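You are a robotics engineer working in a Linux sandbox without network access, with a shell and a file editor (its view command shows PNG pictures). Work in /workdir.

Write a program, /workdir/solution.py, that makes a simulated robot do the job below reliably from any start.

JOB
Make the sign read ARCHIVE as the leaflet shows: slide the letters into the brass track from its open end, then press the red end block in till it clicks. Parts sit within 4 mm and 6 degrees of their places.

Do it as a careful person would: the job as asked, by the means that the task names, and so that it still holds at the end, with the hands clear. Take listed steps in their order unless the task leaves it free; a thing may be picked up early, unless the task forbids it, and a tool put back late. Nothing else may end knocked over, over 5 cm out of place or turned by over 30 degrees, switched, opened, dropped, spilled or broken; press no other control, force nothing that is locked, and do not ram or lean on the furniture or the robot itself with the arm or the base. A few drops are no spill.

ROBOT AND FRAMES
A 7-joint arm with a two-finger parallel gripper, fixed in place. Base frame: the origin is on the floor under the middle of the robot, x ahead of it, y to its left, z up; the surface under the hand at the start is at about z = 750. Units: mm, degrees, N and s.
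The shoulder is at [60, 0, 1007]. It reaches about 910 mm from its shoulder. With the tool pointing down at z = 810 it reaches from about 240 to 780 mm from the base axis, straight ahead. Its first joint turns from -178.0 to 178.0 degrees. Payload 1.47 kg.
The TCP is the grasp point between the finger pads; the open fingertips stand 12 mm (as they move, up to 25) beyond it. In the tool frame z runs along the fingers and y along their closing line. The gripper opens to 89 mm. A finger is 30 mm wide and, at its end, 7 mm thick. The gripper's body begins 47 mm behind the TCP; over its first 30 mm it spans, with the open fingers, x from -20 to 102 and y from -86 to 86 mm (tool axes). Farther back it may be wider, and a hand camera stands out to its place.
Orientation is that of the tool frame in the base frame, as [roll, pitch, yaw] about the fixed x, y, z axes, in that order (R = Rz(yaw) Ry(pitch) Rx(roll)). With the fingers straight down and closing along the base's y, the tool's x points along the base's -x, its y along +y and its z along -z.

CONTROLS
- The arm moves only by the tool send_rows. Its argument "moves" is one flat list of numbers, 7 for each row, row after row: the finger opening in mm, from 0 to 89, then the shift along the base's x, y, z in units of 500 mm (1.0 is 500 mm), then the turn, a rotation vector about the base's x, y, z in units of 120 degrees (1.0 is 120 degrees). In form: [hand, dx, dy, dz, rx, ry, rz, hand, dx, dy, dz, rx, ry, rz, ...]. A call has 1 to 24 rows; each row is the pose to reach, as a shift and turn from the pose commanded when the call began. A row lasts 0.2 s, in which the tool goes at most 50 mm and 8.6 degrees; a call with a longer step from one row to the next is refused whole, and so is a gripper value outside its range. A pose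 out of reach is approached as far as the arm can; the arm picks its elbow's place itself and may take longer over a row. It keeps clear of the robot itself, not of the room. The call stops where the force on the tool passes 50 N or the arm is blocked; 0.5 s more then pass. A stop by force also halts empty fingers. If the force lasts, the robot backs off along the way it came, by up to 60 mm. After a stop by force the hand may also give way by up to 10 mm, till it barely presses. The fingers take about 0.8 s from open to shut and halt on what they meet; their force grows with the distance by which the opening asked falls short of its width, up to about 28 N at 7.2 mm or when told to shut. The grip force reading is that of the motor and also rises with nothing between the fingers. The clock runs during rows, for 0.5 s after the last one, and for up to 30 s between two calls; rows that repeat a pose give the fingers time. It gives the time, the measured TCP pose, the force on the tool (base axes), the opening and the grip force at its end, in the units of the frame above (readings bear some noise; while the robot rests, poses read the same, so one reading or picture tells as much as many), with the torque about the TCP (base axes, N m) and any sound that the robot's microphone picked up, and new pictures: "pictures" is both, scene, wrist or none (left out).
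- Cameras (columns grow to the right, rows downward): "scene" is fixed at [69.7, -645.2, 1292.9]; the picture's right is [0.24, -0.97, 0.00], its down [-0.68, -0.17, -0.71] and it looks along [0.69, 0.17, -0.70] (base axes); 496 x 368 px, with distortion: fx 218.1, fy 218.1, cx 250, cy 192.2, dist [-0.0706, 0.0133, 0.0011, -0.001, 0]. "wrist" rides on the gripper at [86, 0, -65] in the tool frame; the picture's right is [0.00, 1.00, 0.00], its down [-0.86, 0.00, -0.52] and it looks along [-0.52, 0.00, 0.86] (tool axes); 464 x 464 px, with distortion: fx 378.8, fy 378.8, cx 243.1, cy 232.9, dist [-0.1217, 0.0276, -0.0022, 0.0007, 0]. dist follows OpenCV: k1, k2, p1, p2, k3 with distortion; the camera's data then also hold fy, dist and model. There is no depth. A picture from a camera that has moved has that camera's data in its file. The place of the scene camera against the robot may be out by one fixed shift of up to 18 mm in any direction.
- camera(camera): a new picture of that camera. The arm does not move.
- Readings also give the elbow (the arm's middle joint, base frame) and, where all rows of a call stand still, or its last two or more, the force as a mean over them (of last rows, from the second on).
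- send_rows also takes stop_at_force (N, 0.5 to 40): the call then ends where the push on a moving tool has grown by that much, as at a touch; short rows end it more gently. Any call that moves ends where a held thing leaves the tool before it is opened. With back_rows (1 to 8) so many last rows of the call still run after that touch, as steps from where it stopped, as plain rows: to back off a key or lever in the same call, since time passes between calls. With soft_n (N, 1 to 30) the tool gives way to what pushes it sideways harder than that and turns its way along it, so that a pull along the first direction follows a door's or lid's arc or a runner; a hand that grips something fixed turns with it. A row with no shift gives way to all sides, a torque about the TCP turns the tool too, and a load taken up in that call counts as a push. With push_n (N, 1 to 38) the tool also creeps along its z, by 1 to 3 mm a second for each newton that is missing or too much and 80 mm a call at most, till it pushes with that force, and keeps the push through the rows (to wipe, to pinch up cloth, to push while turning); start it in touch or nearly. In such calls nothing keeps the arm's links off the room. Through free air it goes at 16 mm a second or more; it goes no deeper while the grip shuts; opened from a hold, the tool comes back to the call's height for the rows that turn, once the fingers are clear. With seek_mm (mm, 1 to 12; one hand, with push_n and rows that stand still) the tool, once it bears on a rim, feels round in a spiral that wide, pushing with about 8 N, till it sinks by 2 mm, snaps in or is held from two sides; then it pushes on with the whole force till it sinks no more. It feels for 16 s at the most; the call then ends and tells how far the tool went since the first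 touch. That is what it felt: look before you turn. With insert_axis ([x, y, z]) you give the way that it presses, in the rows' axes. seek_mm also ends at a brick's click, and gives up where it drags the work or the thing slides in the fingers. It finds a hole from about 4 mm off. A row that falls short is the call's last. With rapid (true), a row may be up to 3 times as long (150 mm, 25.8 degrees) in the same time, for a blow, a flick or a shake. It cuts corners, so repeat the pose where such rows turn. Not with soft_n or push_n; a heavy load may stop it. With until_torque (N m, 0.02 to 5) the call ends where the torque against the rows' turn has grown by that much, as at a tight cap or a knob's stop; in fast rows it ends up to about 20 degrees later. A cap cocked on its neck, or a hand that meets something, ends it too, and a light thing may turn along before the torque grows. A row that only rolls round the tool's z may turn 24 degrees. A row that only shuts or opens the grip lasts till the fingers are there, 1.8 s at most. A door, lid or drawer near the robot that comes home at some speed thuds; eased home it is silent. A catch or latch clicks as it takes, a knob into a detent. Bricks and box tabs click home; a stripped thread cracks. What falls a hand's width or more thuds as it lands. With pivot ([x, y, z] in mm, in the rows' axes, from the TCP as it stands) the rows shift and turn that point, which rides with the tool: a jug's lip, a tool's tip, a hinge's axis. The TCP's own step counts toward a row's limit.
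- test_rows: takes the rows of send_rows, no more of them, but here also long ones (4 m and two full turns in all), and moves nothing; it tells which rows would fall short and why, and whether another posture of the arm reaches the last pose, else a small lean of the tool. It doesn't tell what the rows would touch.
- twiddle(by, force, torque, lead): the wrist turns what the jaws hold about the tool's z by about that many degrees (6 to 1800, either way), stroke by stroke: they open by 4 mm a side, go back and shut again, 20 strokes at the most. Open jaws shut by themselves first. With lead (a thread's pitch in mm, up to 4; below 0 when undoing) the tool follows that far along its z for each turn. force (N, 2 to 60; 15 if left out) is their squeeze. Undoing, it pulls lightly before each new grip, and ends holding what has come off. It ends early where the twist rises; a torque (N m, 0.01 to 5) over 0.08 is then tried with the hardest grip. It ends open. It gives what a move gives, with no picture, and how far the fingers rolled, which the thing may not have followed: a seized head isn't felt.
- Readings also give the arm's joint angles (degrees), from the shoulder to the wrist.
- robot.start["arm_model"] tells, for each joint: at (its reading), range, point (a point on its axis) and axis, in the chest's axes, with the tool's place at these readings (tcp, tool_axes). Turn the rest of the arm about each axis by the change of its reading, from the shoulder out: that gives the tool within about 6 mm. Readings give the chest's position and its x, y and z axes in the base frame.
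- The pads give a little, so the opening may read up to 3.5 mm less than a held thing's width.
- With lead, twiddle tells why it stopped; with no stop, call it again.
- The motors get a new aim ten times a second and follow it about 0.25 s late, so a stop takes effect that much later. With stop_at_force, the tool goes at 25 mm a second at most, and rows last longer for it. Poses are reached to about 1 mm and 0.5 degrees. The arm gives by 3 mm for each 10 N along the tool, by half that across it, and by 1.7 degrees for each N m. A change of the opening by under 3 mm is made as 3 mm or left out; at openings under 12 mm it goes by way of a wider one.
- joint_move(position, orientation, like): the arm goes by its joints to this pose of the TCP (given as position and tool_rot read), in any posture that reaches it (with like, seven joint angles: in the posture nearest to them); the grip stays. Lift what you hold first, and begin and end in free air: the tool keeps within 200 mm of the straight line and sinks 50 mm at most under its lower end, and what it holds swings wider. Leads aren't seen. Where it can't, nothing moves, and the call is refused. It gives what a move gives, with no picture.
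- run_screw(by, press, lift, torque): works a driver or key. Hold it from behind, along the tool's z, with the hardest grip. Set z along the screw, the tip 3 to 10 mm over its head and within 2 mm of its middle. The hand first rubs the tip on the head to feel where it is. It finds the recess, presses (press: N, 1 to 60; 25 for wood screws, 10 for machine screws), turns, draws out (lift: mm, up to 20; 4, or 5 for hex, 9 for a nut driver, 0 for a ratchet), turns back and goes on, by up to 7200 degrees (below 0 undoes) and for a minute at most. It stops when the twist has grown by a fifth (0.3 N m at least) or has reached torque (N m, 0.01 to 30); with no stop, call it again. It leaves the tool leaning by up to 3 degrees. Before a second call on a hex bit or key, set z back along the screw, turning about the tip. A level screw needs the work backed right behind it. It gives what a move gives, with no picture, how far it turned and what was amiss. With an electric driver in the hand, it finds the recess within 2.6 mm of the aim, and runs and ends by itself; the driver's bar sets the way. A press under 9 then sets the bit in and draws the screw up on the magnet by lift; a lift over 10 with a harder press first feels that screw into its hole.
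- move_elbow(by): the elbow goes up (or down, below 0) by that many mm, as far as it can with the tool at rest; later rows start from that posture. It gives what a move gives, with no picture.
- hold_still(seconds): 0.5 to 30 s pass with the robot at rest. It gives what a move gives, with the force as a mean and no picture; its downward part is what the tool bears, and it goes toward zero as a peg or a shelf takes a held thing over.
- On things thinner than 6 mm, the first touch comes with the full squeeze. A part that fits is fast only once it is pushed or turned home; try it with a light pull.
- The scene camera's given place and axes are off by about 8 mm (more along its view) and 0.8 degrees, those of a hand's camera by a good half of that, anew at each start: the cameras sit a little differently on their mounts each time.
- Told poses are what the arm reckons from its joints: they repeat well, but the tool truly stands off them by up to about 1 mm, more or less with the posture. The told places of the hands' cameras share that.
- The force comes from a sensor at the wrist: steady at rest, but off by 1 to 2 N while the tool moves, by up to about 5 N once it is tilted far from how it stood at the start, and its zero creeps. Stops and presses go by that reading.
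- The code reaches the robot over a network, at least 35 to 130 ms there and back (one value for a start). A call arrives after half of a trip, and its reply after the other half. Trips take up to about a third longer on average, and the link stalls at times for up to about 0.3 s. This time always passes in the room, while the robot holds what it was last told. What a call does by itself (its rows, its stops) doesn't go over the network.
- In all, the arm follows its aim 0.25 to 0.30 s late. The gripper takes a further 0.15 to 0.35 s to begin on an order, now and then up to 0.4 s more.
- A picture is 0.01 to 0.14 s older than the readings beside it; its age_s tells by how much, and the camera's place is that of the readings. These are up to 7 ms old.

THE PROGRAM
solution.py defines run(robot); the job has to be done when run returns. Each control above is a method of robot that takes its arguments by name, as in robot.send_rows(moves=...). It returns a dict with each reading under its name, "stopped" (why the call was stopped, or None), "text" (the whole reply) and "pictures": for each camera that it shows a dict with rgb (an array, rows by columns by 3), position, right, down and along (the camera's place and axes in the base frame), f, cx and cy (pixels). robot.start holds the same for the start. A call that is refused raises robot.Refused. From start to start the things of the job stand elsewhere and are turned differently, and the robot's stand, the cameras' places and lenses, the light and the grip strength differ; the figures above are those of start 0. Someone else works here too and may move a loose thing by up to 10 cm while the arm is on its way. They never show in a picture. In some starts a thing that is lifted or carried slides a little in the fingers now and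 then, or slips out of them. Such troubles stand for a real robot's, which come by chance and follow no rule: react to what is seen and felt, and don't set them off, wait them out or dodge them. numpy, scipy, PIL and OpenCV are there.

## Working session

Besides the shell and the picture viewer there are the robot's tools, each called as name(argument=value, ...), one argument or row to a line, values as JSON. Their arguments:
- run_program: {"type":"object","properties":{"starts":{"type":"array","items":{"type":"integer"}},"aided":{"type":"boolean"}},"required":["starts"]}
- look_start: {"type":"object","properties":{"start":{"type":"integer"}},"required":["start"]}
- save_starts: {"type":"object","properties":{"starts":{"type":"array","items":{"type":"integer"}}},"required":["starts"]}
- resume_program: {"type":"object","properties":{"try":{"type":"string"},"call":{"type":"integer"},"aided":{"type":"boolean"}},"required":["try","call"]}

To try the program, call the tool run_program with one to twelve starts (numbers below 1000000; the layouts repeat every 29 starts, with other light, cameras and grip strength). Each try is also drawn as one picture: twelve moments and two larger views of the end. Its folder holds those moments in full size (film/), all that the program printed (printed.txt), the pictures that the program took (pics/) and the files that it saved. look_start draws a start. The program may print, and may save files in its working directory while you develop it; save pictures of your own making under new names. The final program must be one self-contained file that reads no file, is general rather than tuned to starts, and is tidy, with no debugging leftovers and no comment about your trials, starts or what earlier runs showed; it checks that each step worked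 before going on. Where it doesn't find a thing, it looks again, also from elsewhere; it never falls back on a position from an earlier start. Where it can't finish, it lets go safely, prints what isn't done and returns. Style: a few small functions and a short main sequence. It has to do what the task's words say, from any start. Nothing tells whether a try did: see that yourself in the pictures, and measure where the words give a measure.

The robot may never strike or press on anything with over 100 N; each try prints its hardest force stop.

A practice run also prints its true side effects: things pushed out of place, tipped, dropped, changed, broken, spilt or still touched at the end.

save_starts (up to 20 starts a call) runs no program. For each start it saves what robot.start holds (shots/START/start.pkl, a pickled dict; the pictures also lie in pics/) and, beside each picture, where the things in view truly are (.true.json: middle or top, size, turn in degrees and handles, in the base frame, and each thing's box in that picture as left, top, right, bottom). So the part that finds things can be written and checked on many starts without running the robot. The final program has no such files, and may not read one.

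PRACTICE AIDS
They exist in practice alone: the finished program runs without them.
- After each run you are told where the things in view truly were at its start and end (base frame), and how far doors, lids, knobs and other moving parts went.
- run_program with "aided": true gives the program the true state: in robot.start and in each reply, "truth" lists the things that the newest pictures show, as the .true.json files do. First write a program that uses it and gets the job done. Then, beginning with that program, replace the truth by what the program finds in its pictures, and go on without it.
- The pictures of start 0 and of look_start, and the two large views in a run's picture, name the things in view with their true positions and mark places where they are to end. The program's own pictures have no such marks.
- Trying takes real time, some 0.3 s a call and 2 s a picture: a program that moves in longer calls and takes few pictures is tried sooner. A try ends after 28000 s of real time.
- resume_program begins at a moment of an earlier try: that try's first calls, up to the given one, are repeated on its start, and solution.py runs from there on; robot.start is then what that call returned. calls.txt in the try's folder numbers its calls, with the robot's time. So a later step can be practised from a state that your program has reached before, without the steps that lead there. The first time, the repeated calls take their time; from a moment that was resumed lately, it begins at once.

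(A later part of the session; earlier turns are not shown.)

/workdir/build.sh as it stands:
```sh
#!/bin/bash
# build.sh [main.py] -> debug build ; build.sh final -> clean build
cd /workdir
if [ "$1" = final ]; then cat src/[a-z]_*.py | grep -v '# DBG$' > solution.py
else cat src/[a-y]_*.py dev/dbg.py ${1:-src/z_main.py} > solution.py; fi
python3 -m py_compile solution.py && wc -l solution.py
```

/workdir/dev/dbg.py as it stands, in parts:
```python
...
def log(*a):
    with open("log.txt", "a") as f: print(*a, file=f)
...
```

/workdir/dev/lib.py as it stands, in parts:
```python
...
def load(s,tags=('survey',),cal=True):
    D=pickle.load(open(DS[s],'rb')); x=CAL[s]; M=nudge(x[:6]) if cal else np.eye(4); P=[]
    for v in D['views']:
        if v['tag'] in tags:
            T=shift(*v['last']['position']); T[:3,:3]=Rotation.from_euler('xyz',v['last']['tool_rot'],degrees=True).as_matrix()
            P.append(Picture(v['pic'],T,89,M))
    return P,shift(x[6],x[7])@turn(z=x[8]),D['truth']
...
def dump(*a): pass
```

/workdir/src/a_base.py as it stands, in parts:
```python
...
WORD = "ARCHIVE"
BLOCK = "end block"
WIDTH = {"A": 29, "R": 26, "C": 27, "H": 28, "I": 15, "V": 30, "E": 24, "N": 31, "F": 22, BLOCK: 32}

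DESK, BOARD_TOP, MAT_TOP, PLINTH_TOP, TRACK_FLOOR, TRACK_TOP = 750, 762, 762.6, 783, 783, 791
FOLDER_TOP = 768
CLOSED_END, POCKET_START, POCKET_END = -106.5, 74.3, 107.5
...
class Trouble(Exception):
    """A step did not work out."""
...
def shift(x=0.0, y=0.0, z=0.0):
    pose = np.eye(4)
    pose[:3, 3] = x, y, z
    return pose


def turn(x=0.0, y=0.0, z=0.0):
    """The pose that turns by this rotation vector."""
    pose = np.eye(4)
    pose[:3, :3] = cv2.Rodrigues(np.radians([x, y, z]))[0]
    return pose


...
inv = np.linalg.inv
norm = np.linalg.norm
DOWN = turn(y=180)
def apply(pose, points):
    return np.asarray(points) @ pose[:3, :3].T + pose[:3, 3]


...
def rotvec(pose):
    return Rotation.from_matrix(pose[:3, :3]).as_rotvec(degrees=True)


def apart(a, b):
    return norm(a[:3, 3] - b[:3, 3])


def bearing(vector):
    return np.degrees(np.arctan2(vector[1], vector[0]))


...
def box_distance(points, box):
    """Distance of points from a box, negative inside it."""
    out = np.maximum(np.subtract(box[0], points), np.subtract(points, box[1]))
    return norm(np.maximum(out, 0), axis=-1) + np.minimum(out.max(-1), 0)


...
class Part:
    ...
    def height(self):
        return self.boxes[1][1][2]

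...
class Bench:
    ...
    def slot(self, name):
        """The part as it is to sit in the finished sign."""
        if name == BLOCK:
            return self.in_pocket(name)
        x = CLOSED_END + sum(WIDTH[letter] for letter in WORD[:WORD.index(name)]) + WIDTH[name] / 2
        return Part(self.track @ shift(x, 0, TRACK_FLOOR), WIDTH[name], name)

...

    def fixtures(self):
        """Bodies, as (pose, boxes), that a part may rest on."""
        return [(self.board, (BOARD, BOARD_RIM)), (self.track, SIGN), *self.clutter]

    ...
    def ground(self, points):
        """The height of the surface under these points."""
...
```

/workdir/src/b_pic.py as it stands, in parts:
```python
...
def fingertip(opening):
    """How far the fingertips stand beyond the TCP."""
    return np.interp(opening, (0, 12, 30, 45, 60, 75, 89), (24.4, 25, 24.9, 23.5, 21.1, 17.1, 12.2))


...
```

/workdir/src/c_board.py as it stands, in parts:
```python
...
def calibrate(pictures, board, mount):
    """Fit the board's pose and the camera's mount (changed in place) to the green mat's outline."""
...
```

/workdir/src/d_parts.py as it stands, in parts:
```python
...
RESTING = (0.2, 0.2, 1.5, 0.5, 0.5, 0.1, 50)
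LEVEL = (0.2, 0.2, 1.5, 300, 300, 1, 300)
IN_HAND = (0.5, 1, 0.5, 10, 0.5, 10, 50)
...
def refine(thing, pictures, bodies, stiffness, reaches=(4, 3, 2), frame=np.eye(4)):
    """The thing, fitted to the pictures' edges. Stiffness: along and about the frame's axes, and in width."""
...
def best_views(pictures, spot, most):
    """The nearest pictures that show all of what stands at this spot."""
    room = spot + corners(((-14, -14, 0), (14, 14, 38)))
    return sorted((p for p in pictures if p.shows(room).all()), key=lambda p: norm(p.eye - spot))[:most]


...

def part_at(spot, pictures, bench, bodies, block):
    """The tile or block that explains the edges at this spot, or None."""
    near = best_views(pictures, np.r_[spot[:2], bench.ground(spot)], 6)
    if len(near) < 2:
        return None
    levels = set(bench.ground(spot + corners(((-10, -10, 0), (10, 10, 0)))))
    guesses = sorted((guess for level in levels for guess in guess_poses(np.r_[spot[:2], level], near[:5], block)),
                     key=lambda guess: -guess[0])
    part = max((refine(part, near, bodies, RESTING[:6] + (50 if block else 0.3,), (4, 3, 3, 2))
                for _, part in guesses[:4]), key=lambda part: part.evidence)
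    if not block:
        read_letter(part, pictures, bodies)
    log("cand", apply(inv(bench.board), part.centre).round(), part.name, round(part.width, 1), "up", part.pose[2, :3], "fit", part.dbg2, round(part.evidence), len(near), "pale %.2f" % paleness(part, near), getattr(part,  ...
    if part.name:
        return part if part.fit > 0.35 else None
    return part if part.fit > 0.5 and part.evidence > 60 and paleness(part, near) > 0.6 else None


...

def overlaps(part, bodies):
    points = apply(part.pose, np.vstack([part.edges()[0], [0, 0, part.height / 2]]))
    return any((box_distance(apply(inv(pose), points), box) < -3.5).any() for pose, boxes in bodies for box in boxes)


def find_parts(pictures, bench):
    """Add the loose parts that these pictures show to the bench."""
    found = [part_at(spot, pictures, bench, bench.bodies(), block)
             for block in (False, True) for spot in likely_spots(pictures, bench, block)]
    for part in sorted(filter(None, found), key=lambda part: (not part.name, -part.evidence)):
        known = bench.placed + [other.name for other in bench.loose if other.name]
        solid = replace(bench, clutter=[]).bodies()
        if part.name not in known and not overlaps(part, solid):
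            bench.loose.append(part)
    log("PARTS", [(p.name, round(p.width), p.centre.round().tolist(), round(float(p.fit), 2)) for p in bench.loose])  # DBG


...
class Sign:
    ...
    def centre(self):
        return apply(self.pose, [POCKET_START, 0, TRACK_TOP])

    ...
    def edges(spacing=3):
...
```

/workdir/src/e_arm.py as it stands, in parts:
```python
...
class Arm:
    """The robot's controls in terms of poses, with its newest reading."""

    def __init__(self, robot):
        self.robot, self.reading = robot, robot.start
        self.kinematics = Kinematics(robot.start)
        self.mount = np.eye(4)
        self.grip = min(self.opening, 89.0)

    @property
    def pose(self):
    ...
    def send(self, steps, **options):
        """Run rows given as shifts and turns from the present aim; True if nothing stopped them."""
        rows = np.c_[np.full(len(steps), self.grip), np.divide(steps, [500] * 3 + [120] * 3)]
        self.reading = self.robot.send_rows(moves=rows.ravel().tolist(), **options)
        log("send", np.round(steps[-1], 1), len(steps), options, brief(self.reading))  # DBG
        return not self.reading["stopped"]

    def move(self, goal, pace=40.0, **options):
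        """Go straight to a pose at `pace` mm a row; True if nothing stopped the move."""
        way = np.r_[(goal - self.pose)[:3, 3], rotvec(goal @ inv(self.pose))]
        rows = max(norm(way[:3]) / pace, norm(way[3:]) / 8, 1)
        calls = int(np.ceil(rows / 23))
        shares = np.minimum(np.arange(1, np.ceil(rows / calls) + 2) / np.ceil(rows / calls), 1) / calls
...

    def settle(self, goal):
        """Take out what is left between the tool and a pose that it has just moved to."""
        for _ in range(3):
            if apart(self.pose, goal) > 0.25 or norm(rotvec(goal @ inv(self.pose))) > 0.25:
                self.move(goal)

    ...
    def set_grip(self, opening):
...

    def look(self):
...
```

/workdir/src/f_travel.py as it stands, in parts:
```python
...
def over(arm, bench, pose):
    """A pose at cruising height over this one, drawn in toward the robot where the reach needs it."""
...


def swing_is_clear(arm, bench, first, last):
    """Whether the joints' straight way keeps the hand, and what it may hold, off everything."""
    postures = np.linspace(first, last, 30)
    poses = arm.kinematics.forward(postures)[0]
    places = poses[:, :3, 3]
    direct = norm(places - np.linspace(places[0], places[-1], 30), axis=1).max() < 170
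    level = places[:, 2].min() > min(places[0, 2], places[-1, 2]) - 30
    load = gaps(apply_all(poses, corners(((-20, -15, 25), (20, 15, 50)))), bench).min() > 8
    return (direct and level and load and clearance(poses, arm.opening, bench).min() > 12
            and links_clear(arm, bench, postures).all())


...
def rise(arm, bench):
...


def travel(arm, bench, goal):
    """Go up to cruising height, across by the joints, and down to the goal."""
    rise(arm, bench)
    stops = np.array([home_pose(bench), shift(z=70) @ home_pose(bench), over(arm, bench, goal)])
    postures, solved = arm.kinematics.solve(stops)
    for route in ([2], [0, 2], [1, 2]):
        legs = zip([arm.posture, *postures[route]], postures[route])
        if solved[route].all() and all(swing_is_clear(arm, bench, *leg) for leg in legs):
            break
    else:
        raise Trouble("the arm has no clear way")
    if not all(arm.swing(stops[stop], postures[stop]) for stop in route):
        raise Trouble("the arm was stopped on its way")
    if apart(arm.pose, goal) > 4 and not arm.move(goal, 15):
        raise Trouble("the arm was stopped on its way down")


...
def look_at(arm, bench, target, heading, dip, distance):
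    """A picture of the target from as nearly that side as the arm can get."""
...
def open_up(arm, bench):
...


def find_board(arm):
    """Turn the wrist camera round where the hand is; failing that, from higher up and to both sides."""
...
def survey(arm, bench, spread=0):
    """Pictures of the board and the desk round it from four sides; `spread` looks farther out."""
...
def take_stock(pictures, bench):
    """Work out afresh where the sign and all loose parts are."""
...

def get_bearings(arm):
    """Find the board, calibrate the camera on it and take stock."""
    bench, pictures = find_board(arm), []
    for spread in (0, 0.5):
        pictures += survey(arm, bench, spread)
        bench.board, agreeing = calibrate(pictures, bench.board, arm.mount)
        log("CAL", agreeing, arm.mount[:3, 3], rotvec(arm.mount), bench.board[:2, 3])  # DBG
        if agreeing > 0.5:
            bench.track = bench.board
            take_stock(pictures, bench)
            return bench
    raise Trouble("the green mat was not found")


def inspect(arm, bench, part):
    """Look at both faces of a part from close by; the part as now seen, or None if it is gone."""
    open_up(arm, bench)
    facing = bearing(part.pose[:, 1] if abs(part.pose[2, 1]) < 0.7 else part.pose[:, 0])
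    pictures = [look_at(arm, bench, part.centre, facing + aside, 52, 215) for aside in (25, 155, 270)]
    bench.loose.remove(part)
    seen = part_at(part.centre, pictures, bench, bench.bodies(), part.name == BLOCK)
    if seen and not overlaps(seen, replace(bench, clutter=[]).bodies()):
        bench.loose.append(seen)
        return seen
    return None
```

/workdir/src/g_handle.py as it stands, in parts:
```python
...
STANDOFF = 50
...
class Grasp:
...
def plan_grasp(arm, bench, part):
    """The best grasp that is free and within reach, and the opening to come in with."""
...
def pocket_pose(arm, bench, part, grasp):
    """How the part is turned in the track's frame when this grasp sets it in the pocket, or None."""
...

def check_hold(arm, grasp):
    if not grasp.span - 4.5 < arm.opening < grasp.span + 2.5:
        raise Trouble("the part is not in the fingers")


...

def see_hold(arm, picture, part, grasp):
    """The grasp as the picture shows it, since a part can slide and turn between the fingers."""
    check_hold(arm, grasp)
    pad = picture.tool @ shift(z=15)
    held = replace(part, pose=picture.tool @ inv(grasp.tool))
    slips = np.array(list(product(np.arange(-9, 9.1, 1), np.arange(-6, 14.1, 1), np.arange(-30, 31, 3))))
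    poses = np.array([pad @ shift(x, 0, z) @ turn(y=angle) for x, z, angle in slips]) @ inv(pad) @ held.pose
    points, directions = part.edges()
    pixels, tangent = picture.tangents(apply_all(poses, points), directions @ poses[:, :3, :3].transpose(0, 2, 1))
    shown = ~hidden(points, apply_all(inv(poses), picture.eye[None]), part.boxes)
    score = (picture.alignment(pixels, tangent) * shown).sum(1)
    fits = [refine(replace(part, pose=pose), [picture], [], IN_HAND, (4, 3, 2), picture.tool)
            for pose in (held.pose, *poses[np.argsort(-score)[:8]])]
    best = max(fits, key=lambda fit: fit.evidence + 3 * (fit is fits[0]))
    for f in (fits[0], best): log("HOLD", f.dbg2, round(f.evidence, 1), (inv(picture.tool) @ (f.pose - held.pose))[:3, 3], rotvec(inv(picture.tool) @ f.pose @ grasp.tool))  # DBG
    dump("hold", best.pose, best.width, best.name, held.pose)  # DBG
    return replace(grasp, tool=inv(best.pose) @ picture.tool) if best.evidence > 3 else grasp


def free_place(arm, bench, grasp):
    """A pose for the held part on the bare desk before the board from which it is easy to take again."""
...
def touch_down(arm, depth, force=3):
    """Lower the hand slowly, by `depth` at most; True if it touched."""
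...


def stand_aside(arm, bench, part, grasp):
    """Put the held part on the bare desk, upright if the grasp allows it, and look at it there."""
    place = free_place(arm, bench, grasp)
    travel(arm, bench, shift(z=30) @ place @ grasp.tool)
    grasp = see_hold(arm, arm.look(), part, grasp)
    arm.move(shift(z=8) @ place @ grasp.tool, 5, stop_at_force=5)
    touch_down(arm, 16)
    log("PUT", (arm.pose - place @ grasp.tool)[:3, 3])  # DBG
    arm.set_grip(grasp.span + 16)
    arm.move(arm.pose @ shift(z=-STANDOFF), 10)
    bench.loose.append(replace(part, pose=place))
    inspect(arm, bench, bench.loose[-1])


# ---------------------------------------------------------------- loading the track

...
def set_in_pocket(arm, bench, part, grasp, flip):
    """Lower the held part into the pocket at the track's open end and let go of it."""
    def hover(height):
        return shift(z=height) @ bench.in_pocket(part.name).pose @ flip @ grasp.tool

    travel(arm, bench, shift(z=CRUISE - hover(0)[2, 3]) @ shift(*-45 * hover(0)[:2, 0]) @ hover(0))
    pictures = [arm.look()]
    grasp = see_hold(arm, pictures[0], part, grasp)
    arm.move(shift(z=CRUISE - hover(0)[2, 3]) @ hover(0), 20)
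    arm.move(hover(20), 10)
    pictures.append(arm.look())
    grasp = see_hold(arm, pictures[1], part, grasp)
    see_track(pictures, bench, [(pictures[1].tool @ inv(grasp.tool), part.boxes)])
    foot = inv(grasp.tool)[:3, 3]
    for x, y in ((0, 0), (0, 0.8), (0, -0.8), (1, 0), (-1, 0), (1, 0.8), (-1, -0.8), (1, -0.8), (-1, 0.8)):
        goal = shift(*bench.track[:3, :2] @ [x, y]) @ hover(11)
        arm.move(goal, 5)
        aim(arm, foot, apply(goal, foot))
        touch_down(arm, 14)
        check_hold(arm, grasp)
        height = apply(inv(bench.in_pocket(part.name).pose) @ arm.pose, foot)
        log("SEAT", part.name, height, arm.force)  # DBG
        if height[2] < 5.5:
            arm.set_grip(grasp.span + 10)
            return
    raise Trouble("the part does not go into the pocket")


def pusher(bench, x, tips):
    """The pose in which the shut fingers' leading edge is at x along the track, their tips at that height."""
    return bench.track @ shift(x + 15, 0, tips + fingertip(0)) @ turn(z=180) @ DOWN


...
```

```bash
cd /workdir/runs/009_start1 && grep -E "^(BOARD|CAL|SIGN|GRASP|PRE|HOLD|TRACK|SEAT|SLID|SLOT|CPU)" log.txt | cut -c1-150 | awk 'NR<=22 || /^(SEAT|SLID|SLOT|TRACK|PRE2)/'
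```

```text
BOARD 0.79914623 [ 430. -404.]
CAL 0.9537767464904807 [ 3.98  3.75 -6.17] [-0.02 -0.07  0.63] [ 433.78 -405.24]
SIGN [0.7  0.56 0.  ] [0.04 0.18 0.02] [ 0.    0.   -0.03]
CPU 15.257467925
GRASP A 29 span 12 open 34 tool in part [ 0.  1.  0.  0.  0. -1. -0.  0. 43.] lean [0. 0. 0.]
PRE1 [0.88 0.44 0.63] [-0.1  -0.37 -0.02]
PRE2 [0.91 0.34 0.69] [ 0.   -0.35 -0.03] [0.06 0.09 0.04]
HOLD [0.43 0.74 0.61] 16.6 [-1.45  0.6   0.64] [-0.    0.63  0.  ]
HOLD [0.43 0.74 0.61] 16.6 [-1.45  0.6   0.64] [-0.    0.63  0.  ]
HOLD [0.64 0.67 0.62] 17.7 [0.02 0.23 0.68] [ 0.    0.16 -0.  ]
HOLD [0.64 0.67 0.62] 17.7 [0.02 0.23 0.68] [ 0.    0.16 -0.  ]
TRACK [0.81 0.62 0.  ] [90.91  0.56 -1.7 ] [0.   0.   0.13]
SEAT A [-0.24 -0.    2.4 ] [-0.2  0.6  0.7]
SLID A [ 0.38 -0.18 -0.3 ] [-0.7 -0.4  0.4]
SLOT [0.   0.   0.35] [ 0.85  0.93 -0.  ]
CPU 18.600409697
GRASP R 29 span 12 open 34 tool in part [ 0.  1.  0.  0.  0. -1. -0.  0. 43.] lean [0. 0. 0.]
PRE1 [0.86 0.68 0.61] [-0.27  0.12 -0.02]
PRE2 [0.86 0.63 0.69] [-0.28 -0.03  0.11] [ 0.14 -0.05 -0.41]
HOLD [0.38 0.7  0.6 ] 15.4 [-1.51  1.17  0.07] [-0.    0.98  0.  ]
HOLD [0.38 0.7  0.6 ] 15.4 [-1.51  1.17  0.07] [-0.    0.98  0.  ]
HOLD [0.55 0.7  0.64] 16.8 [ 0.18 -0.11  0.2 ] [ 0. -0. -0.]
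TRACK [0.8  0.51 0.  ] [91.07  0.73 -2.59] [0.   0.   0.16]
SEAT R [-0.1   0.41  4.05] [-0.1  0.6  1.1]
SLID R [ 0.04 -0.36 -0.59] [-0.6 -0.2  0.4]
SLOT [0.   0.   0.27] [ 0.45  0.98 -0.  ]
PRE2 [0.91 0.74 0.76] [ 0.32 -0.24 -0.09] [-0.1  -0.24  0.19]
TRACK [0.79 0.59 0.  ] [90.89  0.53 -2.81] [0.   0.   0.23]
SEAT C [ 0.04 -0.22  4.29] [0.  0.7 0.9]
SLID C [ 0.51 -0.01 -0.21] [-0.7 -0.3  0.1]
SLOT [0.   0.   0.34] [ 0.89  1.03 -0.  ]
PRE2 [0.91 0.78 0.71] [-0.34  0.07 -0.06] [-0.1  -0.02  0.36]
TRACK [0.8 0.5 0. ] [90.95  0.61 -2.79] [0.   0.   0.35]
SEAT H [ 0.36 -0.08  4.25] [-0.1  0.8  0.4]
SLID H [0.23 0.68 0.11] [-1.3  0.   0.2]
SLOT [0.   0.   0.39] [ 1.    0.98 -0.  ]
PRE2 [0.83 0.73 0.67] [ 0.04  0.25 -0.07] [-0.08  0.28 -0.3 ]
TRACK [0.8  0.64 0.  ] [91.    0.63 -2.72] [0.   0.   0.27]
SEAT I [0.17 0.21 8.24] [-0.5  0.5  0.1]
SEAT I [0.45 0.14 3.54] [0.  0.5 0.5]
SLID I [0.18 0.18 0.38] [-1.  -0.6 -0.2]
SLOT [0.   0.   0.33] [ 0.15  0.9  -0.  ]
PRE2 [0.92 0.84 0.78] [ 0.12 -0.03 -0.05] [ 0.09 -0.08 -0.08]
TRACK [0.8  0.55 0.  ] [90.96  0.77 -2.74] [0.   0.   0.25]
SEAT V [0.54 0.09 4.1 ] [0.  0.3 0. ]
SLID V [59.59  0.1  -0.24] [ 0.4  0.4 -0.2]
SLOT [0. 0. 0.] [-0.  0.  0.]
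PRE2 [0.83 0.78 0.71] [ 0.1   0.25 -0.13] [ 0.18  0.2  -0.4 ]
TRACK [0.81 0.48 0.  ] [90.99  0.66 -3.19] [0.   0.   0.26]
SEAT E [ 1.76 11.59 38.87] [-0.7  1.   4.9]
SEAT E [ 1.55 13.78 38.98] [-0.5  0.5  4.3]
SEAT E [ 1.14 12.6  38.91] [-0.7  0.7  5.5]
SEAT E [ 1.49 12.57 38.77] [-1.   1.3  5.7]
SEAT E [ 0.44  9.92 38.73] [-1.2  0.8  6. ]
SEAT E [ 1.18 11.97 38.66] [-1.2  1.3  7.7]
SEAT E [ 0.61 12.05 38.81] [-1.3  0.9  5.6]
SEAT E [ 1.1  10.83 38.43] [-0.8  1.1  6.3]
SEAT E [-0.14 13.02 38.36] [0.6 0.4 6.3]
```

View /workdir/runs/009_start1/film.png

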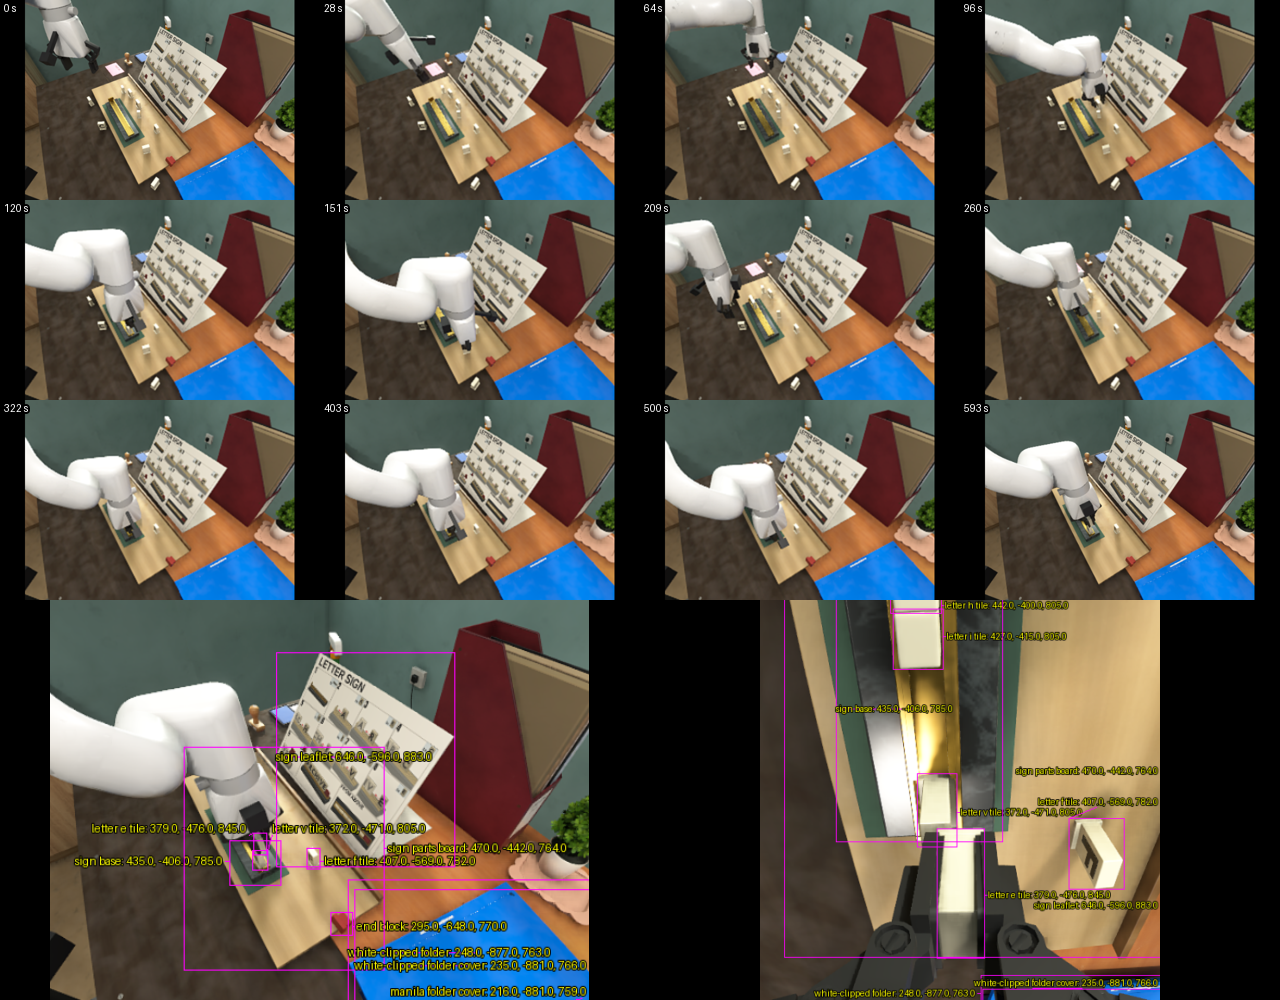

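```bash
cd /workdir/runs/009_start1 && awk '/^SEAT A/,/^SLID A/' log.txt | cut -c1-260; echo; awk '/^SEAT V/,/^SLID V/' log.txt | cut -c1-260; grep -n "^pic" log.txt | tail -12 | tr '\n' ' '; grep -B8 -m1 "^SEAT I" log.txt | cut -c1-200
```

```text
SEAT A [-0.24 -0.    2.4 ] [-0.2  0.6  0.7]
send [0. 0. 0. 0. 0. 0.] 3 {} t113.5 p[371.0, -467.7, 828.2] r[-180.0, 0.5, 45.4] F[-0.3, 0.8, 0.3] g22.1/0.1 mean force: [-0.31, 0.72, 0.36]
send [ 0.2  0.2 35.   0.   0.  -0. ] 4 {} t114.8 p[370.8, -467.3, 863.3] r[-180.0, 0.5, 45.4] F[-0.6, 0.3, 0.3] g22.1/0.0 
send [ 0.   0.  31.7  0.   0.  -0. ] 3 {} t116.0 p[371.3, -467.4, 894.7] r[179.9, 0.5, 45.4] F[-0.5, 0.4, 0.5] g0.0/21.9 
swing [-60.  23.  -0.  99.   0.  58.  75.] dq 1.0 t120.3 p[345.6, -495.1, 895.2] r[179.8, 0.1, -134.8] F[-0.4, 0.5, 0.5] g0.0/22.5 
send [ -0.7  -0.1 -43.5  -0.2  -0.1  -0. ] 4 {} t121.6 p[344.4, -495.0, 851.5] r[-179.8, -0.2, -134.8] F[-0.2, 0.4, 0.6] g0.0/22.0 
send [  0.5  -0.2 -34.8   0.3   0.   -0. ] 8 {'stop_at_force': 4} t123.8 p[344.9, -495.1, 817.0] r[-179.8, -0.2, -134.8] F[-0.3, 0.7, 0.5] g0.0/22.0 
send [43.5 43.7 -0.1  0.1  0.  -0. ] 17 {'stop_at_force': 3} t127.8 p[388.9, -451.4, 817.0] r[179.8, 0.1, -134.7] F[-0.5, 0.5, 0.7] g0.0/21.8 
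send [43.5 43.7 -0.1  0.1  0.  -0. ] 17 {'stop_at_force': 3} t131.8 p[432.4, -407.3, 817.2] r[179.8, 0.1, -134.7] F[-0.4, 0.6, 0.3] g0.0/22.3 
send [43.5 43.7 -0.1  0.1  0.  -0. ] 17 {'stop_at_force': 3} t135.7 p[475.4, -364.0, 816.8] r[179.8, 0.1, -134.7] F[-0.3, 0.5, 0.4] g0.0/22.5 
send [ 4.9  5.  -0.1 -0.2 -0.1 -0.1] 15 {'stop_at_force': 2.5} t138.8 p[478.0, -361.5, 817.0] r[179.8, 0.0, -134.8] F[-0.7, -0.4, 0.4] g0.0/21.9 stopped in row 13: the force on the tool changed by as much as was asked; the commanded pose now lies on the row's 
SLID A [ 0.38 -0.18 -0.3 ] [-0.7 -0.4  0.4]

SEAT V [0.54 0.09 4.1 ] [0.  0.3 0. ]
send [0. 0. 0. 0. 0. 0.] 3 {} t485.7 p[369.8, -469.4, 828.4] r[179.9, 0.6, 45.2] F[0.0, 0.3, -0.4] g22.1/0.0 mean force: [-0.02, 0.19, -0.33]
send [ 0.2  0.3 35.   0.   0.   0. ] 4 {} t487.1 p[369.5, -469.0, 863.1] r[179.9, 0.6, 45.2] F[0.1, 0.0, -0.6] g22.1/0.1 
send [ 0.   0.  31.9  0.   0.   0. ] 3 {} t488.3 p[370.4, -468.8, 895.5] r[179.9, 0.6, 45.2] F[0.1, 0.0, -0.7] g0.0/22.0 
swing [-60.  23.  -0.  99.   0.  58.  75.] dq 2.0 t492.5 p[345.0, -495.3, 894.8] r[180.0, 0.0, -134.6] F[-0.3, 0.2, -0.4] g0.0/21.8 
send [  0.1  -0.1 -44.1  -0.   -0.   -0.1] 4 {} t493.9 p[345.1, -495.8, 851.4] r[180.0, 0.0, -134.5] F[0.0, 0.0, -0.3] g0.0/22.4 
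send [ -0.    0.4 -35.7  -0.   -0.   -0.2] 9 {'stop_at_force': 4} t496.2 p[345.0, -495.5, 815.3] r[179.9, 0.0, -135.0] F[0.2, 0.4, -0.1] g0.0/22.4 
send [41.6 42.   0.4 -0.1 -0.1  0.3] 16 {'stop_at_force': 3} t497.2 p[345.7, -494.5, 815.3] r[179.9, 0.1, -135.0] F[-0.3, 0.0, -0.8] g0.0/22.0 stopped in row 2: the force on the tool changed by as much as was asked; the commanded pose now lies on the row's lin
send [ 7.6  7.7  0.1 -0.  -0.   0. ] 23 {'stop_at_force': 2.5} t499.2 p[347.4, -492.9, 815.9] r[179.9, 0.1, -135.0] F[0.4, 0.4, -0.2] g0.0/22.6 stopped in row 7: the force on the tool changed by as much as was asked; the commanded pose now lies on the row's li
SLID V [59.59  0.1  -0.24] [ 0.4  0.4 -0.2]
285:pic 51 290:pic 52 318:pic 53 325:pic 54 329:pic 55 337:pic 56 342:pic 57 360:pic 58 367:pic 59 371:pic 60 379:pic 61 384:pic 62 send [32.8 34.2 -0.3 -0.1  0.1 -0. ] 4 {} t384.7 p[371.1, -467.4, 895.2] r[-180.0, 0.0, 45.3] F[-0.4, 0.1, 0.1] g12.0/22.9 
send [ -0.2  -0.6 -51.4  -0.1   0.1   0.1] 7 {} t386.6 p[371.5, -468.1, 843.6] r[-180.0, 0.0, 45.3] F[-0.4, 0.5, 0.1] g12.0/22.9 
pic 52
HOLD [0.  0.7 0.5] 10.4 [-0.81  0.02  0.57] [-0.    0.42  0.  ]
HOLD [0.  0.7 0.5] 10.4 [-0.81  0.02  0.57] [-0.    0.42  0.  ]
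TRACK [0.8  0.64 0.  ] [91.    0.63 -2.72] [0.   0.   0.27]
send [ 0.2  0.9 -8.2 -0.3  0.4  0. ] 3 {} t388.8 p[371.6, -467.4, 835.5] r[179.8, 0.6, 45.3] F[-0.3, 0.7, -0.1] g12.0/23.1 
send [  0.   0. -14.   0.   0.   0.] 11 {'stop_at_force': 3} t390.3 p[371.7, -467.4, 832.6] r[179.9, 0.6, 45.3] F[-0.5, 0.5, 0.1] g12.0/23.0 stopped in row 5: the force on the tool changed by as much 
SEAT I [0.17 0.21 8.24] [-0.5  0.5  0.1]
```

```bash
cd /workdir && python3 - <<'E'
s=open('src/a_base.py').read()
s=s.replace("750, 762, 762.6, 783, 783, 791","750, 762, 762.6, 783, 785, 791")
s=s.replace('''    def fixtures(self):''','''    def in_track(self, part):
        """Whether the part stands in the track, the right way round."""
        local = inv(self.track) @ part.pose
        x, y, z = local[:3, 3]
        facing = abs(local[0, 0]) if part.name == BLOCK else local[0, 0]
        return part.upright and facing > 0.98 and CLOSED_END < x < POCKET_END and abs(y) < 2.5 and z < TRACK_FLOOR + 3.5

    def fixtures(self):''')
open('src/a_base.py','w').write(s)

s=open('src/d_parts.py').read()
s=s.replace("LEVEL = (0.2, 0.2, 1.5, 300, 300, 1, 300)","LEVEL = (0.2, 0.2, 300, 300, 300, 1, 300)")
s=s.replace('''def overlaps(part, bodies):
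    points = apply(part.pose, np.vstack([part.edges()[0], [0, 0, part.height / 2]]))
    return any((box_distance(apply(inv(pose), points), box) < -3.5).any() for pose, boxes in bodies for box in boxes)
''','''def admit(part, bench):
    """Add a part to the bench, unless it is known already or would lie inside something else."""
    points = apply(part.pose, np.vstack([part.edges()[0], [0, 0, part.height / 2]]))
    depth = max(-box_distance(apply(inv(pose), points), box).min()
                for pose, boxes in replace(bench, clutter=[]).bodies() for box in boxes)
    if depth < 4.1 and part.name not in bench.placed + [other.name for other in bench.loose if other.name]:
        bench.loose.append(part)
''')
s=s.replace('''        known = bench.placed + [other.name for other in bench.loose if other.name]
        solid = replace(bench, clutter=[]).bodies()
        if part.name not in known and not overlaps(part, solid):
            bench.loose.append(part)
''','''        admit(part, bench)
''')
s=s.replace('''p.centre.round().tolist(), round(float(p.fit), 2))''','''p.centre.round().astype(int).tolist(), round(float(p.pose[2, 2]), 1))''')
open('src/d_parts.py','w').write(s)

s=open('src/e_arm.py').read()
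a=s.index('    def settle'); b=s.index('    def swing')
s=s[:a]+s[b:]
s=s.replace('''        self.grip = min(self.opening, 89.0)
''','''        self.grip = min(self.opening, 89.0)
        self.load = None
''').replace('''"""The robot's controls in terms of poses, with its newest reading."""''','''"""The robot's controls in terms of poses, with its newest reading and its load (a part and its grasp)."""''')
open('src/e_arm.py','w').write(s)

s=open('src/f_travel.py').read()
s=s.replace('''    if apart(arm.pose, goal) > 4 and not arm.move(goal, 15):
        raise Trouble("the arm was stopped on its way down")
''','''    if apart(arm.pose, goal) > 4:
        approach(arm, goal)
''').replace('''def travel(''','''def approach(arm, goal, force=6):
    """Go straight to a pose where nothing should be in the way, and come back if something is."""
    start = arm.pose
    if not arm.move(goal, 5, stop_at_force=force) and apart(arm.pose, goal) > 3:
        arm.move(start, 15)
        raise Trouble("the hand met something on its way")


def travel(''')
a=s.index('def get_bearings')
s=s[:a]+'''def inspect(arm, bench, part):
    """Look at both faces of a part from close by, and note it anew if it is there."""
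    open_up(arm, bench)
    facing = bearing(part.pose[:, 1] if abs(part.pose[2, 1]) < 0.7 else part.pose[:, 0])
    pictures = [look_at(arm, bench, part.centre, facing + aside, 52, 215) for aside in (25, 155, 270)]
    bench.loose.remove(part)
    seen = part_at(part.centre, pictures, bench, part.name == BLOCK)
    if seen:
        admit(seen, bench)


def read_the_rest(arm, bench):
    for tile in [part for part in bench.loose if not part.name]:
        inspect(arm, bench, tile)


def look_round(arm, bench, spread):
    pictures = survey(arm, bench) + (survey(arm, bench, spread) if spread else [])
    take_stock(pictures, bench)
    read_the_rest(arm, bench)


def get_bearings(arm, bench):
    """Calibrate the camera on the mat and find all parts."""
    pictures = []
    for spread in (0, 0.5):
        pictures += survey(arm, bench, spread)
        bench.board, agreeing = calibrate(pictures, bench.board, arm.mount)
        log("CAL", agreeing, arm.mount[:3, 3], rotvec(arm.mount), bench.board[:2, 3])  # DBG
        if agreeing > 0.5:
            bench.track = bench.board
            take_stock(pictures, bench)
            return read_the_rest(arm, bench)
    raise Trouble("the green mat was not found")
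'''
open('src/f_travel.py','w').write(s)

s=open('src/d_parts.py').read()
s=s.replace('''def part_at(spot, pictures, bench, bodies, block):
    """The tile or block that explains the edges at this spot, or None."""
    near = best_views(pictures, np.r_[spot[:2], bench.ground(spot)], 6)
''','''def part_at(spot, pictures, bench, block):
    """The tile or block that explains the edges at this spot, or None."""
    near, bodies = best_views(pictures, np.r_[spot[:2], bench.ground(spot)], 6), bench.bodies()
''').replace('''    found = [part_at(spot, pictures, bench, bench.bodies(), block)
''','''    found = [part_at(spot, pictures, bench, block)
''')
open('src/d_parts.py','w').write(s)

s=open('src/g_handle.py').read()
a=s.index('def check_hold'); b=s.index('def see_hold')
s=s[:a]+'''def holds(arm, grasp):
    return grasp.span - 4.5 < arm.opening < grasp.span + 2.5


def check_hold(arm, grasp):
    if not holds(arm, grasp):
        raise Trouble("the part is not in the fingers")


def see_part(arm, bench, part):
    """The part as a new picture shows it, if it is still in its place."""
    seen = refine(part, [arm.look()], bench.bodies(part), UNMOVED, (5, 4, 3, 2))
    log("PRE", seen.dbg2, round(seen.evidence), seen.centre - part.centre, rotvec(seen.pose @ inv(part.pose)))  # DBG
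    dump("pre", seen.pose, seen.width, seen.name)  # DBG
    if seen.fit < 0.3 or norm(seen.centre - part.centre) > 4:
        raise Trouble("the part is not where it was")
    return seen


def pick_up(arm, bench, part):
    """Take the part from the desk; its grasp."""
    grasp, opening = plan_grasp(arm, bench, part)
    standoff = part.pose @ grasp.tool @ shift(z=-STANDOFF)
    open_up(arm, bench)
    travel(arm, bench, over(arm, bench, standoff))
    arm.set_grip(opening)
    approach(arm, standoff)
    seen = see_part(arm, bench, part)
    approach(arm, seen.pose @ grasp.tool, 5)
    arm.set_grip(max(grasp.span - 9, 0))
    hold = inv(seen.pose) @ arm.pose
    hold[:3, 3] += grasp.tool[:3, 1] * ((grasp.tool - hold)[:3, 3] @ grasp.tool[:3, 1])
    hold[:3, :3] = grasp.tool[:3, :3]
    grasp = replace(grasp, tool=hold)
    if not holds(arm, grasp):
        let_go(arm, opening)
        raise Trouble("the fingers missed the part")
    bench.loose.remove(part)
    arm.load = part, grasp
    arm.move(shift(z=12) @ arm.pose @ shift(z=-8), 6)
    arm.move(shift(z=12) @ standoff, 12)
    rise(arm, bench)
    check_hold(arm, grasp)
    return grasp


def let_go(arm, opening):
    """Open the fingers and draw them back off the part."""
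    arm.set_grip(min(opening, 89))
    arm.load = None
    arm.move(arm.pose @ shift(z=-STANDOFF), 10)


'''+s[b:]
a=s.index('def stand_aside'); b=s.index('# ---------------------------------------------------------------- loading')
s=s[:a]+'''def stand_aside(arm, bench, part, grasp):
    """Put the held part on the bare desk, upright if the grasp allows it, and look at it there."""
    place = free_place(arm, bench, grasp)
    travel(arm, bench, shift(z=30) @ place @ grasp.tool)
    grasp = see_hold(arm, arm.look(), part, grasp)
    if arm.move(shift(z=8) @ place @ grasp.tool, 5, stop_at_force=5):
        touch_down(arm, 20)
    log("PUT", (arm.pose - place @ grasp.tool)[:3, 3])  # DBG
    let_go(arm, grasp.span + 16)
    bench.loose.append(replace(part, pose=place))
    inspect(arm, bench, bench.loose[-1])


'''+s[b:]
s=s.replace("    arm.move(hover(20), 10)\n","    approach(arm, hover(18))\n").replace("@ hover(11)","@ hover(9)").replace('''        if height[2] < 5.5:
            arm.set_grip(grasp.span + 10)
            return
''','''        if height[2] < 2.2:
            return let_go(arm, grasp.span + 10)
''')
a=s.index('def pusher')
s=s[:a]+'''def pusher(arm, bench, x, tips):
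    """The pose that has the shut fingers' middle at x along the track and their tips at that height."""
    heading = 180 * (arm.pose[:3, 0] @ bench.track[:3, 0] > 0)
    return bench.track @ shift(x, 0, tips + fingertip(0)) @ turn(z=heading) @ DOWN


def slide_home(arm, bench, letter):
    """Push the tile from the pocket along the track until it meets its neighbour."""
    def behind(x, higher=0):
        return pusher(arm, bench, x + 15, TRACK_TOP + 4 + higher)

    home = apply(inv(bench.track), bench.slot(letter).centre)[0] + WIDTH[letter] / 2
    travel(arm, bench, over(arm, bench, behind(POCKET_END + 4)))
    arm.set_grip(0)
    approach(arm, behind(POCKET_END + 4))
    arm.move(behind(home + 4), 4, stop_at_force=3)
    for force in (2.5, 4, 6):
        met = not arm.move(behind(home - 3), 0.5, stop_at_force=force)
        short = (arm.pose - behind(home))[:3, 3] @ bench.track[:3, 0]
        log("SLID", letter, met, round(short, 1))  # DBG
        arm.move(behind(home + short + 4), 4)
        if short < 2.5:
            break
    rise(arm, bench)
    if not met or short >= 2.5:
        raise Trouble("the tile did not slide home")


def press_home(arm, bench):
    arm.look()
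    arm.set_grip(0)
    approach(arm, pusher(arm, bench, POCKET_START + 18.5, TRACK_FLOOR + 34))
    touch_down(arm, 14)
    for i in range(14):
        arm.send([[0, 0, -1, 0, 0, 0]] * 2)
        if arm.force[2] > 40: break
    arm.move(arm.pose @ shift(z=-60), 20)
    arm.look()
'''
open('src/g_handle.py','w').write(s)
s=open('src/d_parts.py').read()
s=s.replace("LEVEL = (","UNMOVED = (0.5, 0.5, 3, 3, 3, 1, 50)\nLEVEL = (")
open('src/d_parts.py','w').write(s)

open('src/z_main.py','w').write('''

# ---------------------------------------------------------------- the job

def seek(bench, name):
    """The part of this name, or else the tile with a hidden letter that is most likely to be it."""
    unread = [part for part in bench.loose if not part.name and name != BLOCK and abs(part.width - WIDTH[name]) < 3]
    choice = [part for part in bench.loose if part.name == name] or unread
    if not choice:
        raise Trouble("the part is not in sight")
    return min(choice, key=lambda part: abs(part.width - WIDTH[name]))


def advance(arm, bench, name):
    """Put the part in its place, or first stand it on the desk where it can be taken the right way."""
    part = seek(bench, name)
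    if not (part.name and bench.in_track(part)):
        grasp = pick_up(arm, bench, part)
        flip = pocket_pose(arm, bench, part, grasp)
        if flip is None:
            return stand_aside(arm, bench, part, grasp)
        set_in_pocket(arm, bench, part, grasp, flip)
    if name == BLOCK:
        press_home(arm, bench)
    else:
        slide_home(arm, bench, name)
    bench.placed.append(name)


def empty_hand(arm, bench):
    if arm.load and holds(arm, arm.load[1]):
        stand_aside(arm, bench, *arm.load)
    arm.load = None


def fit_part(arm, bench, name):
    """Work on one part until it is in place; after each setback, look at the whole desk again."""
    setbacks = 0
    for _ in range(12):
        try:
            log("STEP", name, time.process_time())  # DBG
            advance(arm, bench, name)
        except Trouble as trouble:
            print(f"{name}: {trouble}; looking again")
            log("TROUBLE", name, trouble)  # DBG
            empty_hand(arm, bench)
            look_round(arm, bench, (0, 1, -0.5, 1.6)[setbacks % 4])
            setbacks += 1
            if setbacks > 3: break  # DBG
        if name in bench.placed:
            return
    raise Trouble(f"{name} could not be put in place")


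def run(robot):
    arm = Arm(robot)
    bench = find_board(arm)
    get_bearings(arm, bench)
    for name in (*WORD, BLOCK):
        fit_part(arm, bench, name)
    open_up(arm, bench)
    for x in (-50, 50): look_at(arm, bench, apply(bench.track, [x, 0, 800]), bearing(bench.track[:, 1]) + x / 2, 45, 260)
''')
E
./build.sh
```

```text
1341 solution.py
```

run_program(
  starts=[1,0],
)

```text
start 1: the program crashed; ended at 566 s after 296 calls; force stops 0; side effects: letters end is still touched; picture: runs/010_start1/film.png
truly, at the start (base frame, mm): letter a tile middle [520.0, -456.0, 782.0], turned -135.0 degrees; letter r tile middle [314.0, -553.0, 782.0], turned 120.0 degrees; letter c tile middle [382.0, -341.0, 770.0], turned -72.0 degrees; letter h tile middle [210.0, -612.0, 770.0], turned 157.0 degrees; letter i tile middle [465.0, -477.0, 782.0], turned 103.0 degrees; letter v tile middle [499.0, -218.0, 770.0], turned 52.0 degrees; letter e tile middle [600.0, -348.0, 782.0], turned 37.0 degrees; end block middle [295.0, -648.0, 770.0], turned 49.0 degrees; sign base middle [434.0, -405.0, 785.0], turned -135.0 degrees; sign parts board middle [470.0, -442.0, 764.0], turned -135.0 degrees; letter n tile middle [580.0, -396.0, 782.0], turned -135.0 degrees; letter f tile middle [407.0, -569.0, 782.0], turned -135.0 degrees; sign leaflet middle [646.0, -596.0, 883.0], turned -136.0 degrees
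truly, at the end (base frame, mm): letter a tile middle [498.0, -340.0, 805.0], turned -135.0 degrees; letter r tile middle [479.0, -360.0, 805.0], turned -135.0 degrees; letter c tile middle [460.0, -379.0, 805.0], turned -135.0 degrees; letter h tile middle [441.0, -398.0, 805.0], turned -135.0 degrees; letter i tile middle [425.0, -413.0, 805.0], turned -135.0 degrees; letter v tile middle [410.0, -429.0, 805.0], turned -135.0 degrees; letter e tile middle [391.0, -448.0, 805.0], turned -135.0 degrees; end block middle [139.0, -474.0, 873.0], turned -101.0 degrees; letter f tile middle [407.0, -569.0, 782.0], turned -135.0 degrees; sign base middle [434.0, -405.0, 785.0], turned -135.0 degrees; sign parts board middle [470.0, -442.0, 764.0], turned -135.0 degrees; white-clipped folder middle [248.0, -877.0, 763.0], turned -143.0 degrees; manila folder cover middle [216.0, -881.0, 759.0], turned to -0.0 degrees (shut 0.0, open 182.0); white-clipped folder cover middle [235.0, -881.0, 766.0], turned to -0.0 degrees (shut 0.0, open 182.0); navy folder middle [210.0, -896.0, 752.0], turned -142.0 degrees
truly, parts that move: white-clipped folder cover turns from 0 (shut) to 182 (open) degrees: -0 at the start, -0 to -0 on the way, -0 at the end; manila folder cover turns from 0 (shut) to 182 (open) degrees: -0 at the start, -0 to -0 on the way, -0 at the end; navy folder cover turns from 0 (shut) to 182 (open) degrees: -0 at the start, -0 to -0 on the way, -0 at the end
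end block: the arm was stopped on its way; looking again
Traceback (most recent call last):
  File "solution.py", line 1321, in fit_part
    advance(arm, bench, name)
    ~~~~~~~^^^^^^^^^^^^^^^^^^
  File "solution.py", line 1300, in advance
    return stand_aside(arm, bench, part, grasp)
  File "solution.py", line 1167, in stand_aside
    travel(arm, bench, shift(z=30) @ place @ grasp.tool)
    ~~~~~~^^^^^^^^^^^^^^^^^^^^^^^^^^^^^^^^^^^^^^^^^^^^^^
  File "solution.py", line 857, in travel
    raise Trouble("the arm was stopped on its way")
<run_path>.Trouble: the arm was stopped on its way

During handling of the above exception, another exception occurred:

Traceback (most recent call last):
  File "solution.py", line 1339, in run
    fit_part(arm, bench, name)
    ~~~~~~~~^^^^^^^^^^^^^^^^^^
  File "solution.py", line 1325, in fit_part
    empty_hand(arm, bench)
    ~~~~~~~~~~^^^^^^^^^^^^
  File "solution.py", line 1311, in empty_hand
    stand_aside(arm, bench, *arm.load)
    ~~~~~~~~~~~^^^^^^^^^^^^^^^^^^^^^^^
  File "solution.py", line 1167, in stand_aside
    travel(arm, bench, shift(z=30) @ place @ grasp.tool)
    ~~~~~~^^^^^^^^^^^^^^^^^^^^^^^^^^^^^^^^^^^^^^^^^^^^^^
  File "solution.py", line 857, in travel
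    raise Trouble("the arm was stopped on its way")
<run_path>.Trouble: the arm was stopped on its way

start 0: the program crashed; ended at 951 s after 536 calls; force stops 0; side effects: letters end is still touched; picture: runs/010_start0/film.png
truly, at the start (base frame, mm): letter a tile middle [484.0, -421.0, 782.0], turned -135.0 degrees; letter r tile middle [188.0, -616.0, 763.0], turned -148.0 degrees; letter c tile middle [465.0, -188.0, 770.0], turned 71.0 degrees; letter h tile middle [185.0, -518.0, 782.0], turned 161.0 degrees; letter i tile middle [439.0, -449.0, 782.0], turned -141.0 degrees; letter v tile middle [524.0, -180.0, 782.0], turned -166.0 degrees; letter e tile middle [617.0, -347.0, 782.0], turned 6.0 degrees; end block middle [320.0, -546.0, 770.0], turned 114.0 degrees; sign base middle [398.0, -370.0, 785.0], turned -135.0 degrees; letter n tile middle [545.0, -361.0, 782.0], turned -135.0 degrees; sign parts board middle [435.0, -407.0, 764.0], turned -135.0 degrees; letter f tile middle [371.0, -534.0, 782.0], turned -135.0 degrees; sign leaflet middle [614.0, -548.0, 883.0], turned -133.0 degrees
truly, at the end (base frame, mm): letter a tile middle [463.0, -305.0, 805.0], turned -135.0 degrees; letter r tile middle [444.0, -325.0, 805.0], turned -135.0 degrees; letter c tile middle [425.0, -343.0, 805.0], turned -135.0 degrees; letter h tile middle [405.0, -362.0, 805.0], turned -135.0 degrees; letter v tile middle [374.0, -394.0, 805.0], turned -135.0 degrees; letter e tile middle [355.0, -413.0, 805.0], turned -135.0 degrees; end block middle [122.0, -481.0, 871.0], turned -88.0 degrees; letter f tile middle [371.0, -534.0, 782.0], turned -135.0 degrees; sign base middle [398.0, -370.0, 785.0], turned -135.0 degrees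; sign parts board middle [435.0, -406.0, 764.0], turned -135.0 degrees; white-clipped folder middle [213.0, -842.0, 763.0], turned -143.0 degrees; manila folder cover middle [181.0, -846.0, 759.0], turned to -0.0 degrees (shut 0.0, open 182.0); white-clipped folder cover middle [199.0, -846.0, 766.0], turned to -0.0 degrees (shut 0.0, open 182.0); navy folder middle [175.0, -860.0, 752.0], turned -142.0 degrees; navy folder cover middle [162.0, -866.0, 754.0], turned to -0.0 degrees (shut 0.0, open 182.0); letter n tile middle [545.0, -361.0, 782.0], turned -135.0 degrees
truly, parts that move: white-clipped folder cover turns from 0 (shut) to 182 (open) degrees: -0 at the start, -0 to -0 on the way, -0 at the end; manila folder cover turns from 0 (shut) to 182 (open) degrees: -0 at the start, -0 to -0 on the way, -0 at the end; navy folder cover turns from 0 (shut) to 182 (open) degrees: -0 at the start, -0 to -0 on the way, -0 at the end
R: the part is not in sight; looking again
R: the part is not in sight; looking again
end block: the part is not in sight; looking again
end block: the arm was stopped on its way; looking again
Traceback (most recent call last):
  File "solution.py", line 1321, in fit_part
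    advance(arm, bench, name)
    ~~~~~~~^^^^^^^^^^^^^^^^^^
  File "solution.py", line 1300, in advance
    return stand_aside(arm, bench, part, grasp)
  File "solution.py", line 1167, in stand_aside
    travel(arm, bench, shift(z=30) @ place @ grasp.tool)
    ~~~~~~^^^^^^^^^^^^^^^^^^^^^^^^^^^^^^^^^^^^^^^^^^^^^^
  File "solution.py", line 857, in travel
    raise Trouble("the arm was stopped on its way")
<run_path>.Trouble: the arm was stopped on its way

During handling of the above exception, another exception occurred:

Traceback (most recent call last):
  File "solution.py", line 1339, in run
    fit_part(arm, bench, name)
    ~~~~~~~~^^^^^^^^^^^^^^^^^^
  File "solution.py", line 1325, in fit_part
    empty_hand(arm, bench)
    ~~~~~~~~~~^^^^^^^^^^^^
  File "solution.py", line 1311, in empty_hand
    stand_aside(arm, bench, *arm.load)
    ~~~~~~~~~~~^^^^^^^^^^^^^^^^^^^^^^^
  File "solution.py", line 1167, in stand_aside
    travel(arm, bench, shift(z=30) @ place @ grasp.tool)
    ~~~~~~^^^^^^^^^^^^^^^^^^^^^^^^^^^^^^^^^^^^^^^^^^^^^^
  File "solution.py", line 857, in travel
    raise Trouble("the arm was stopped on its way")
<run_path>.Trouble: the arm was stopped on its way
```

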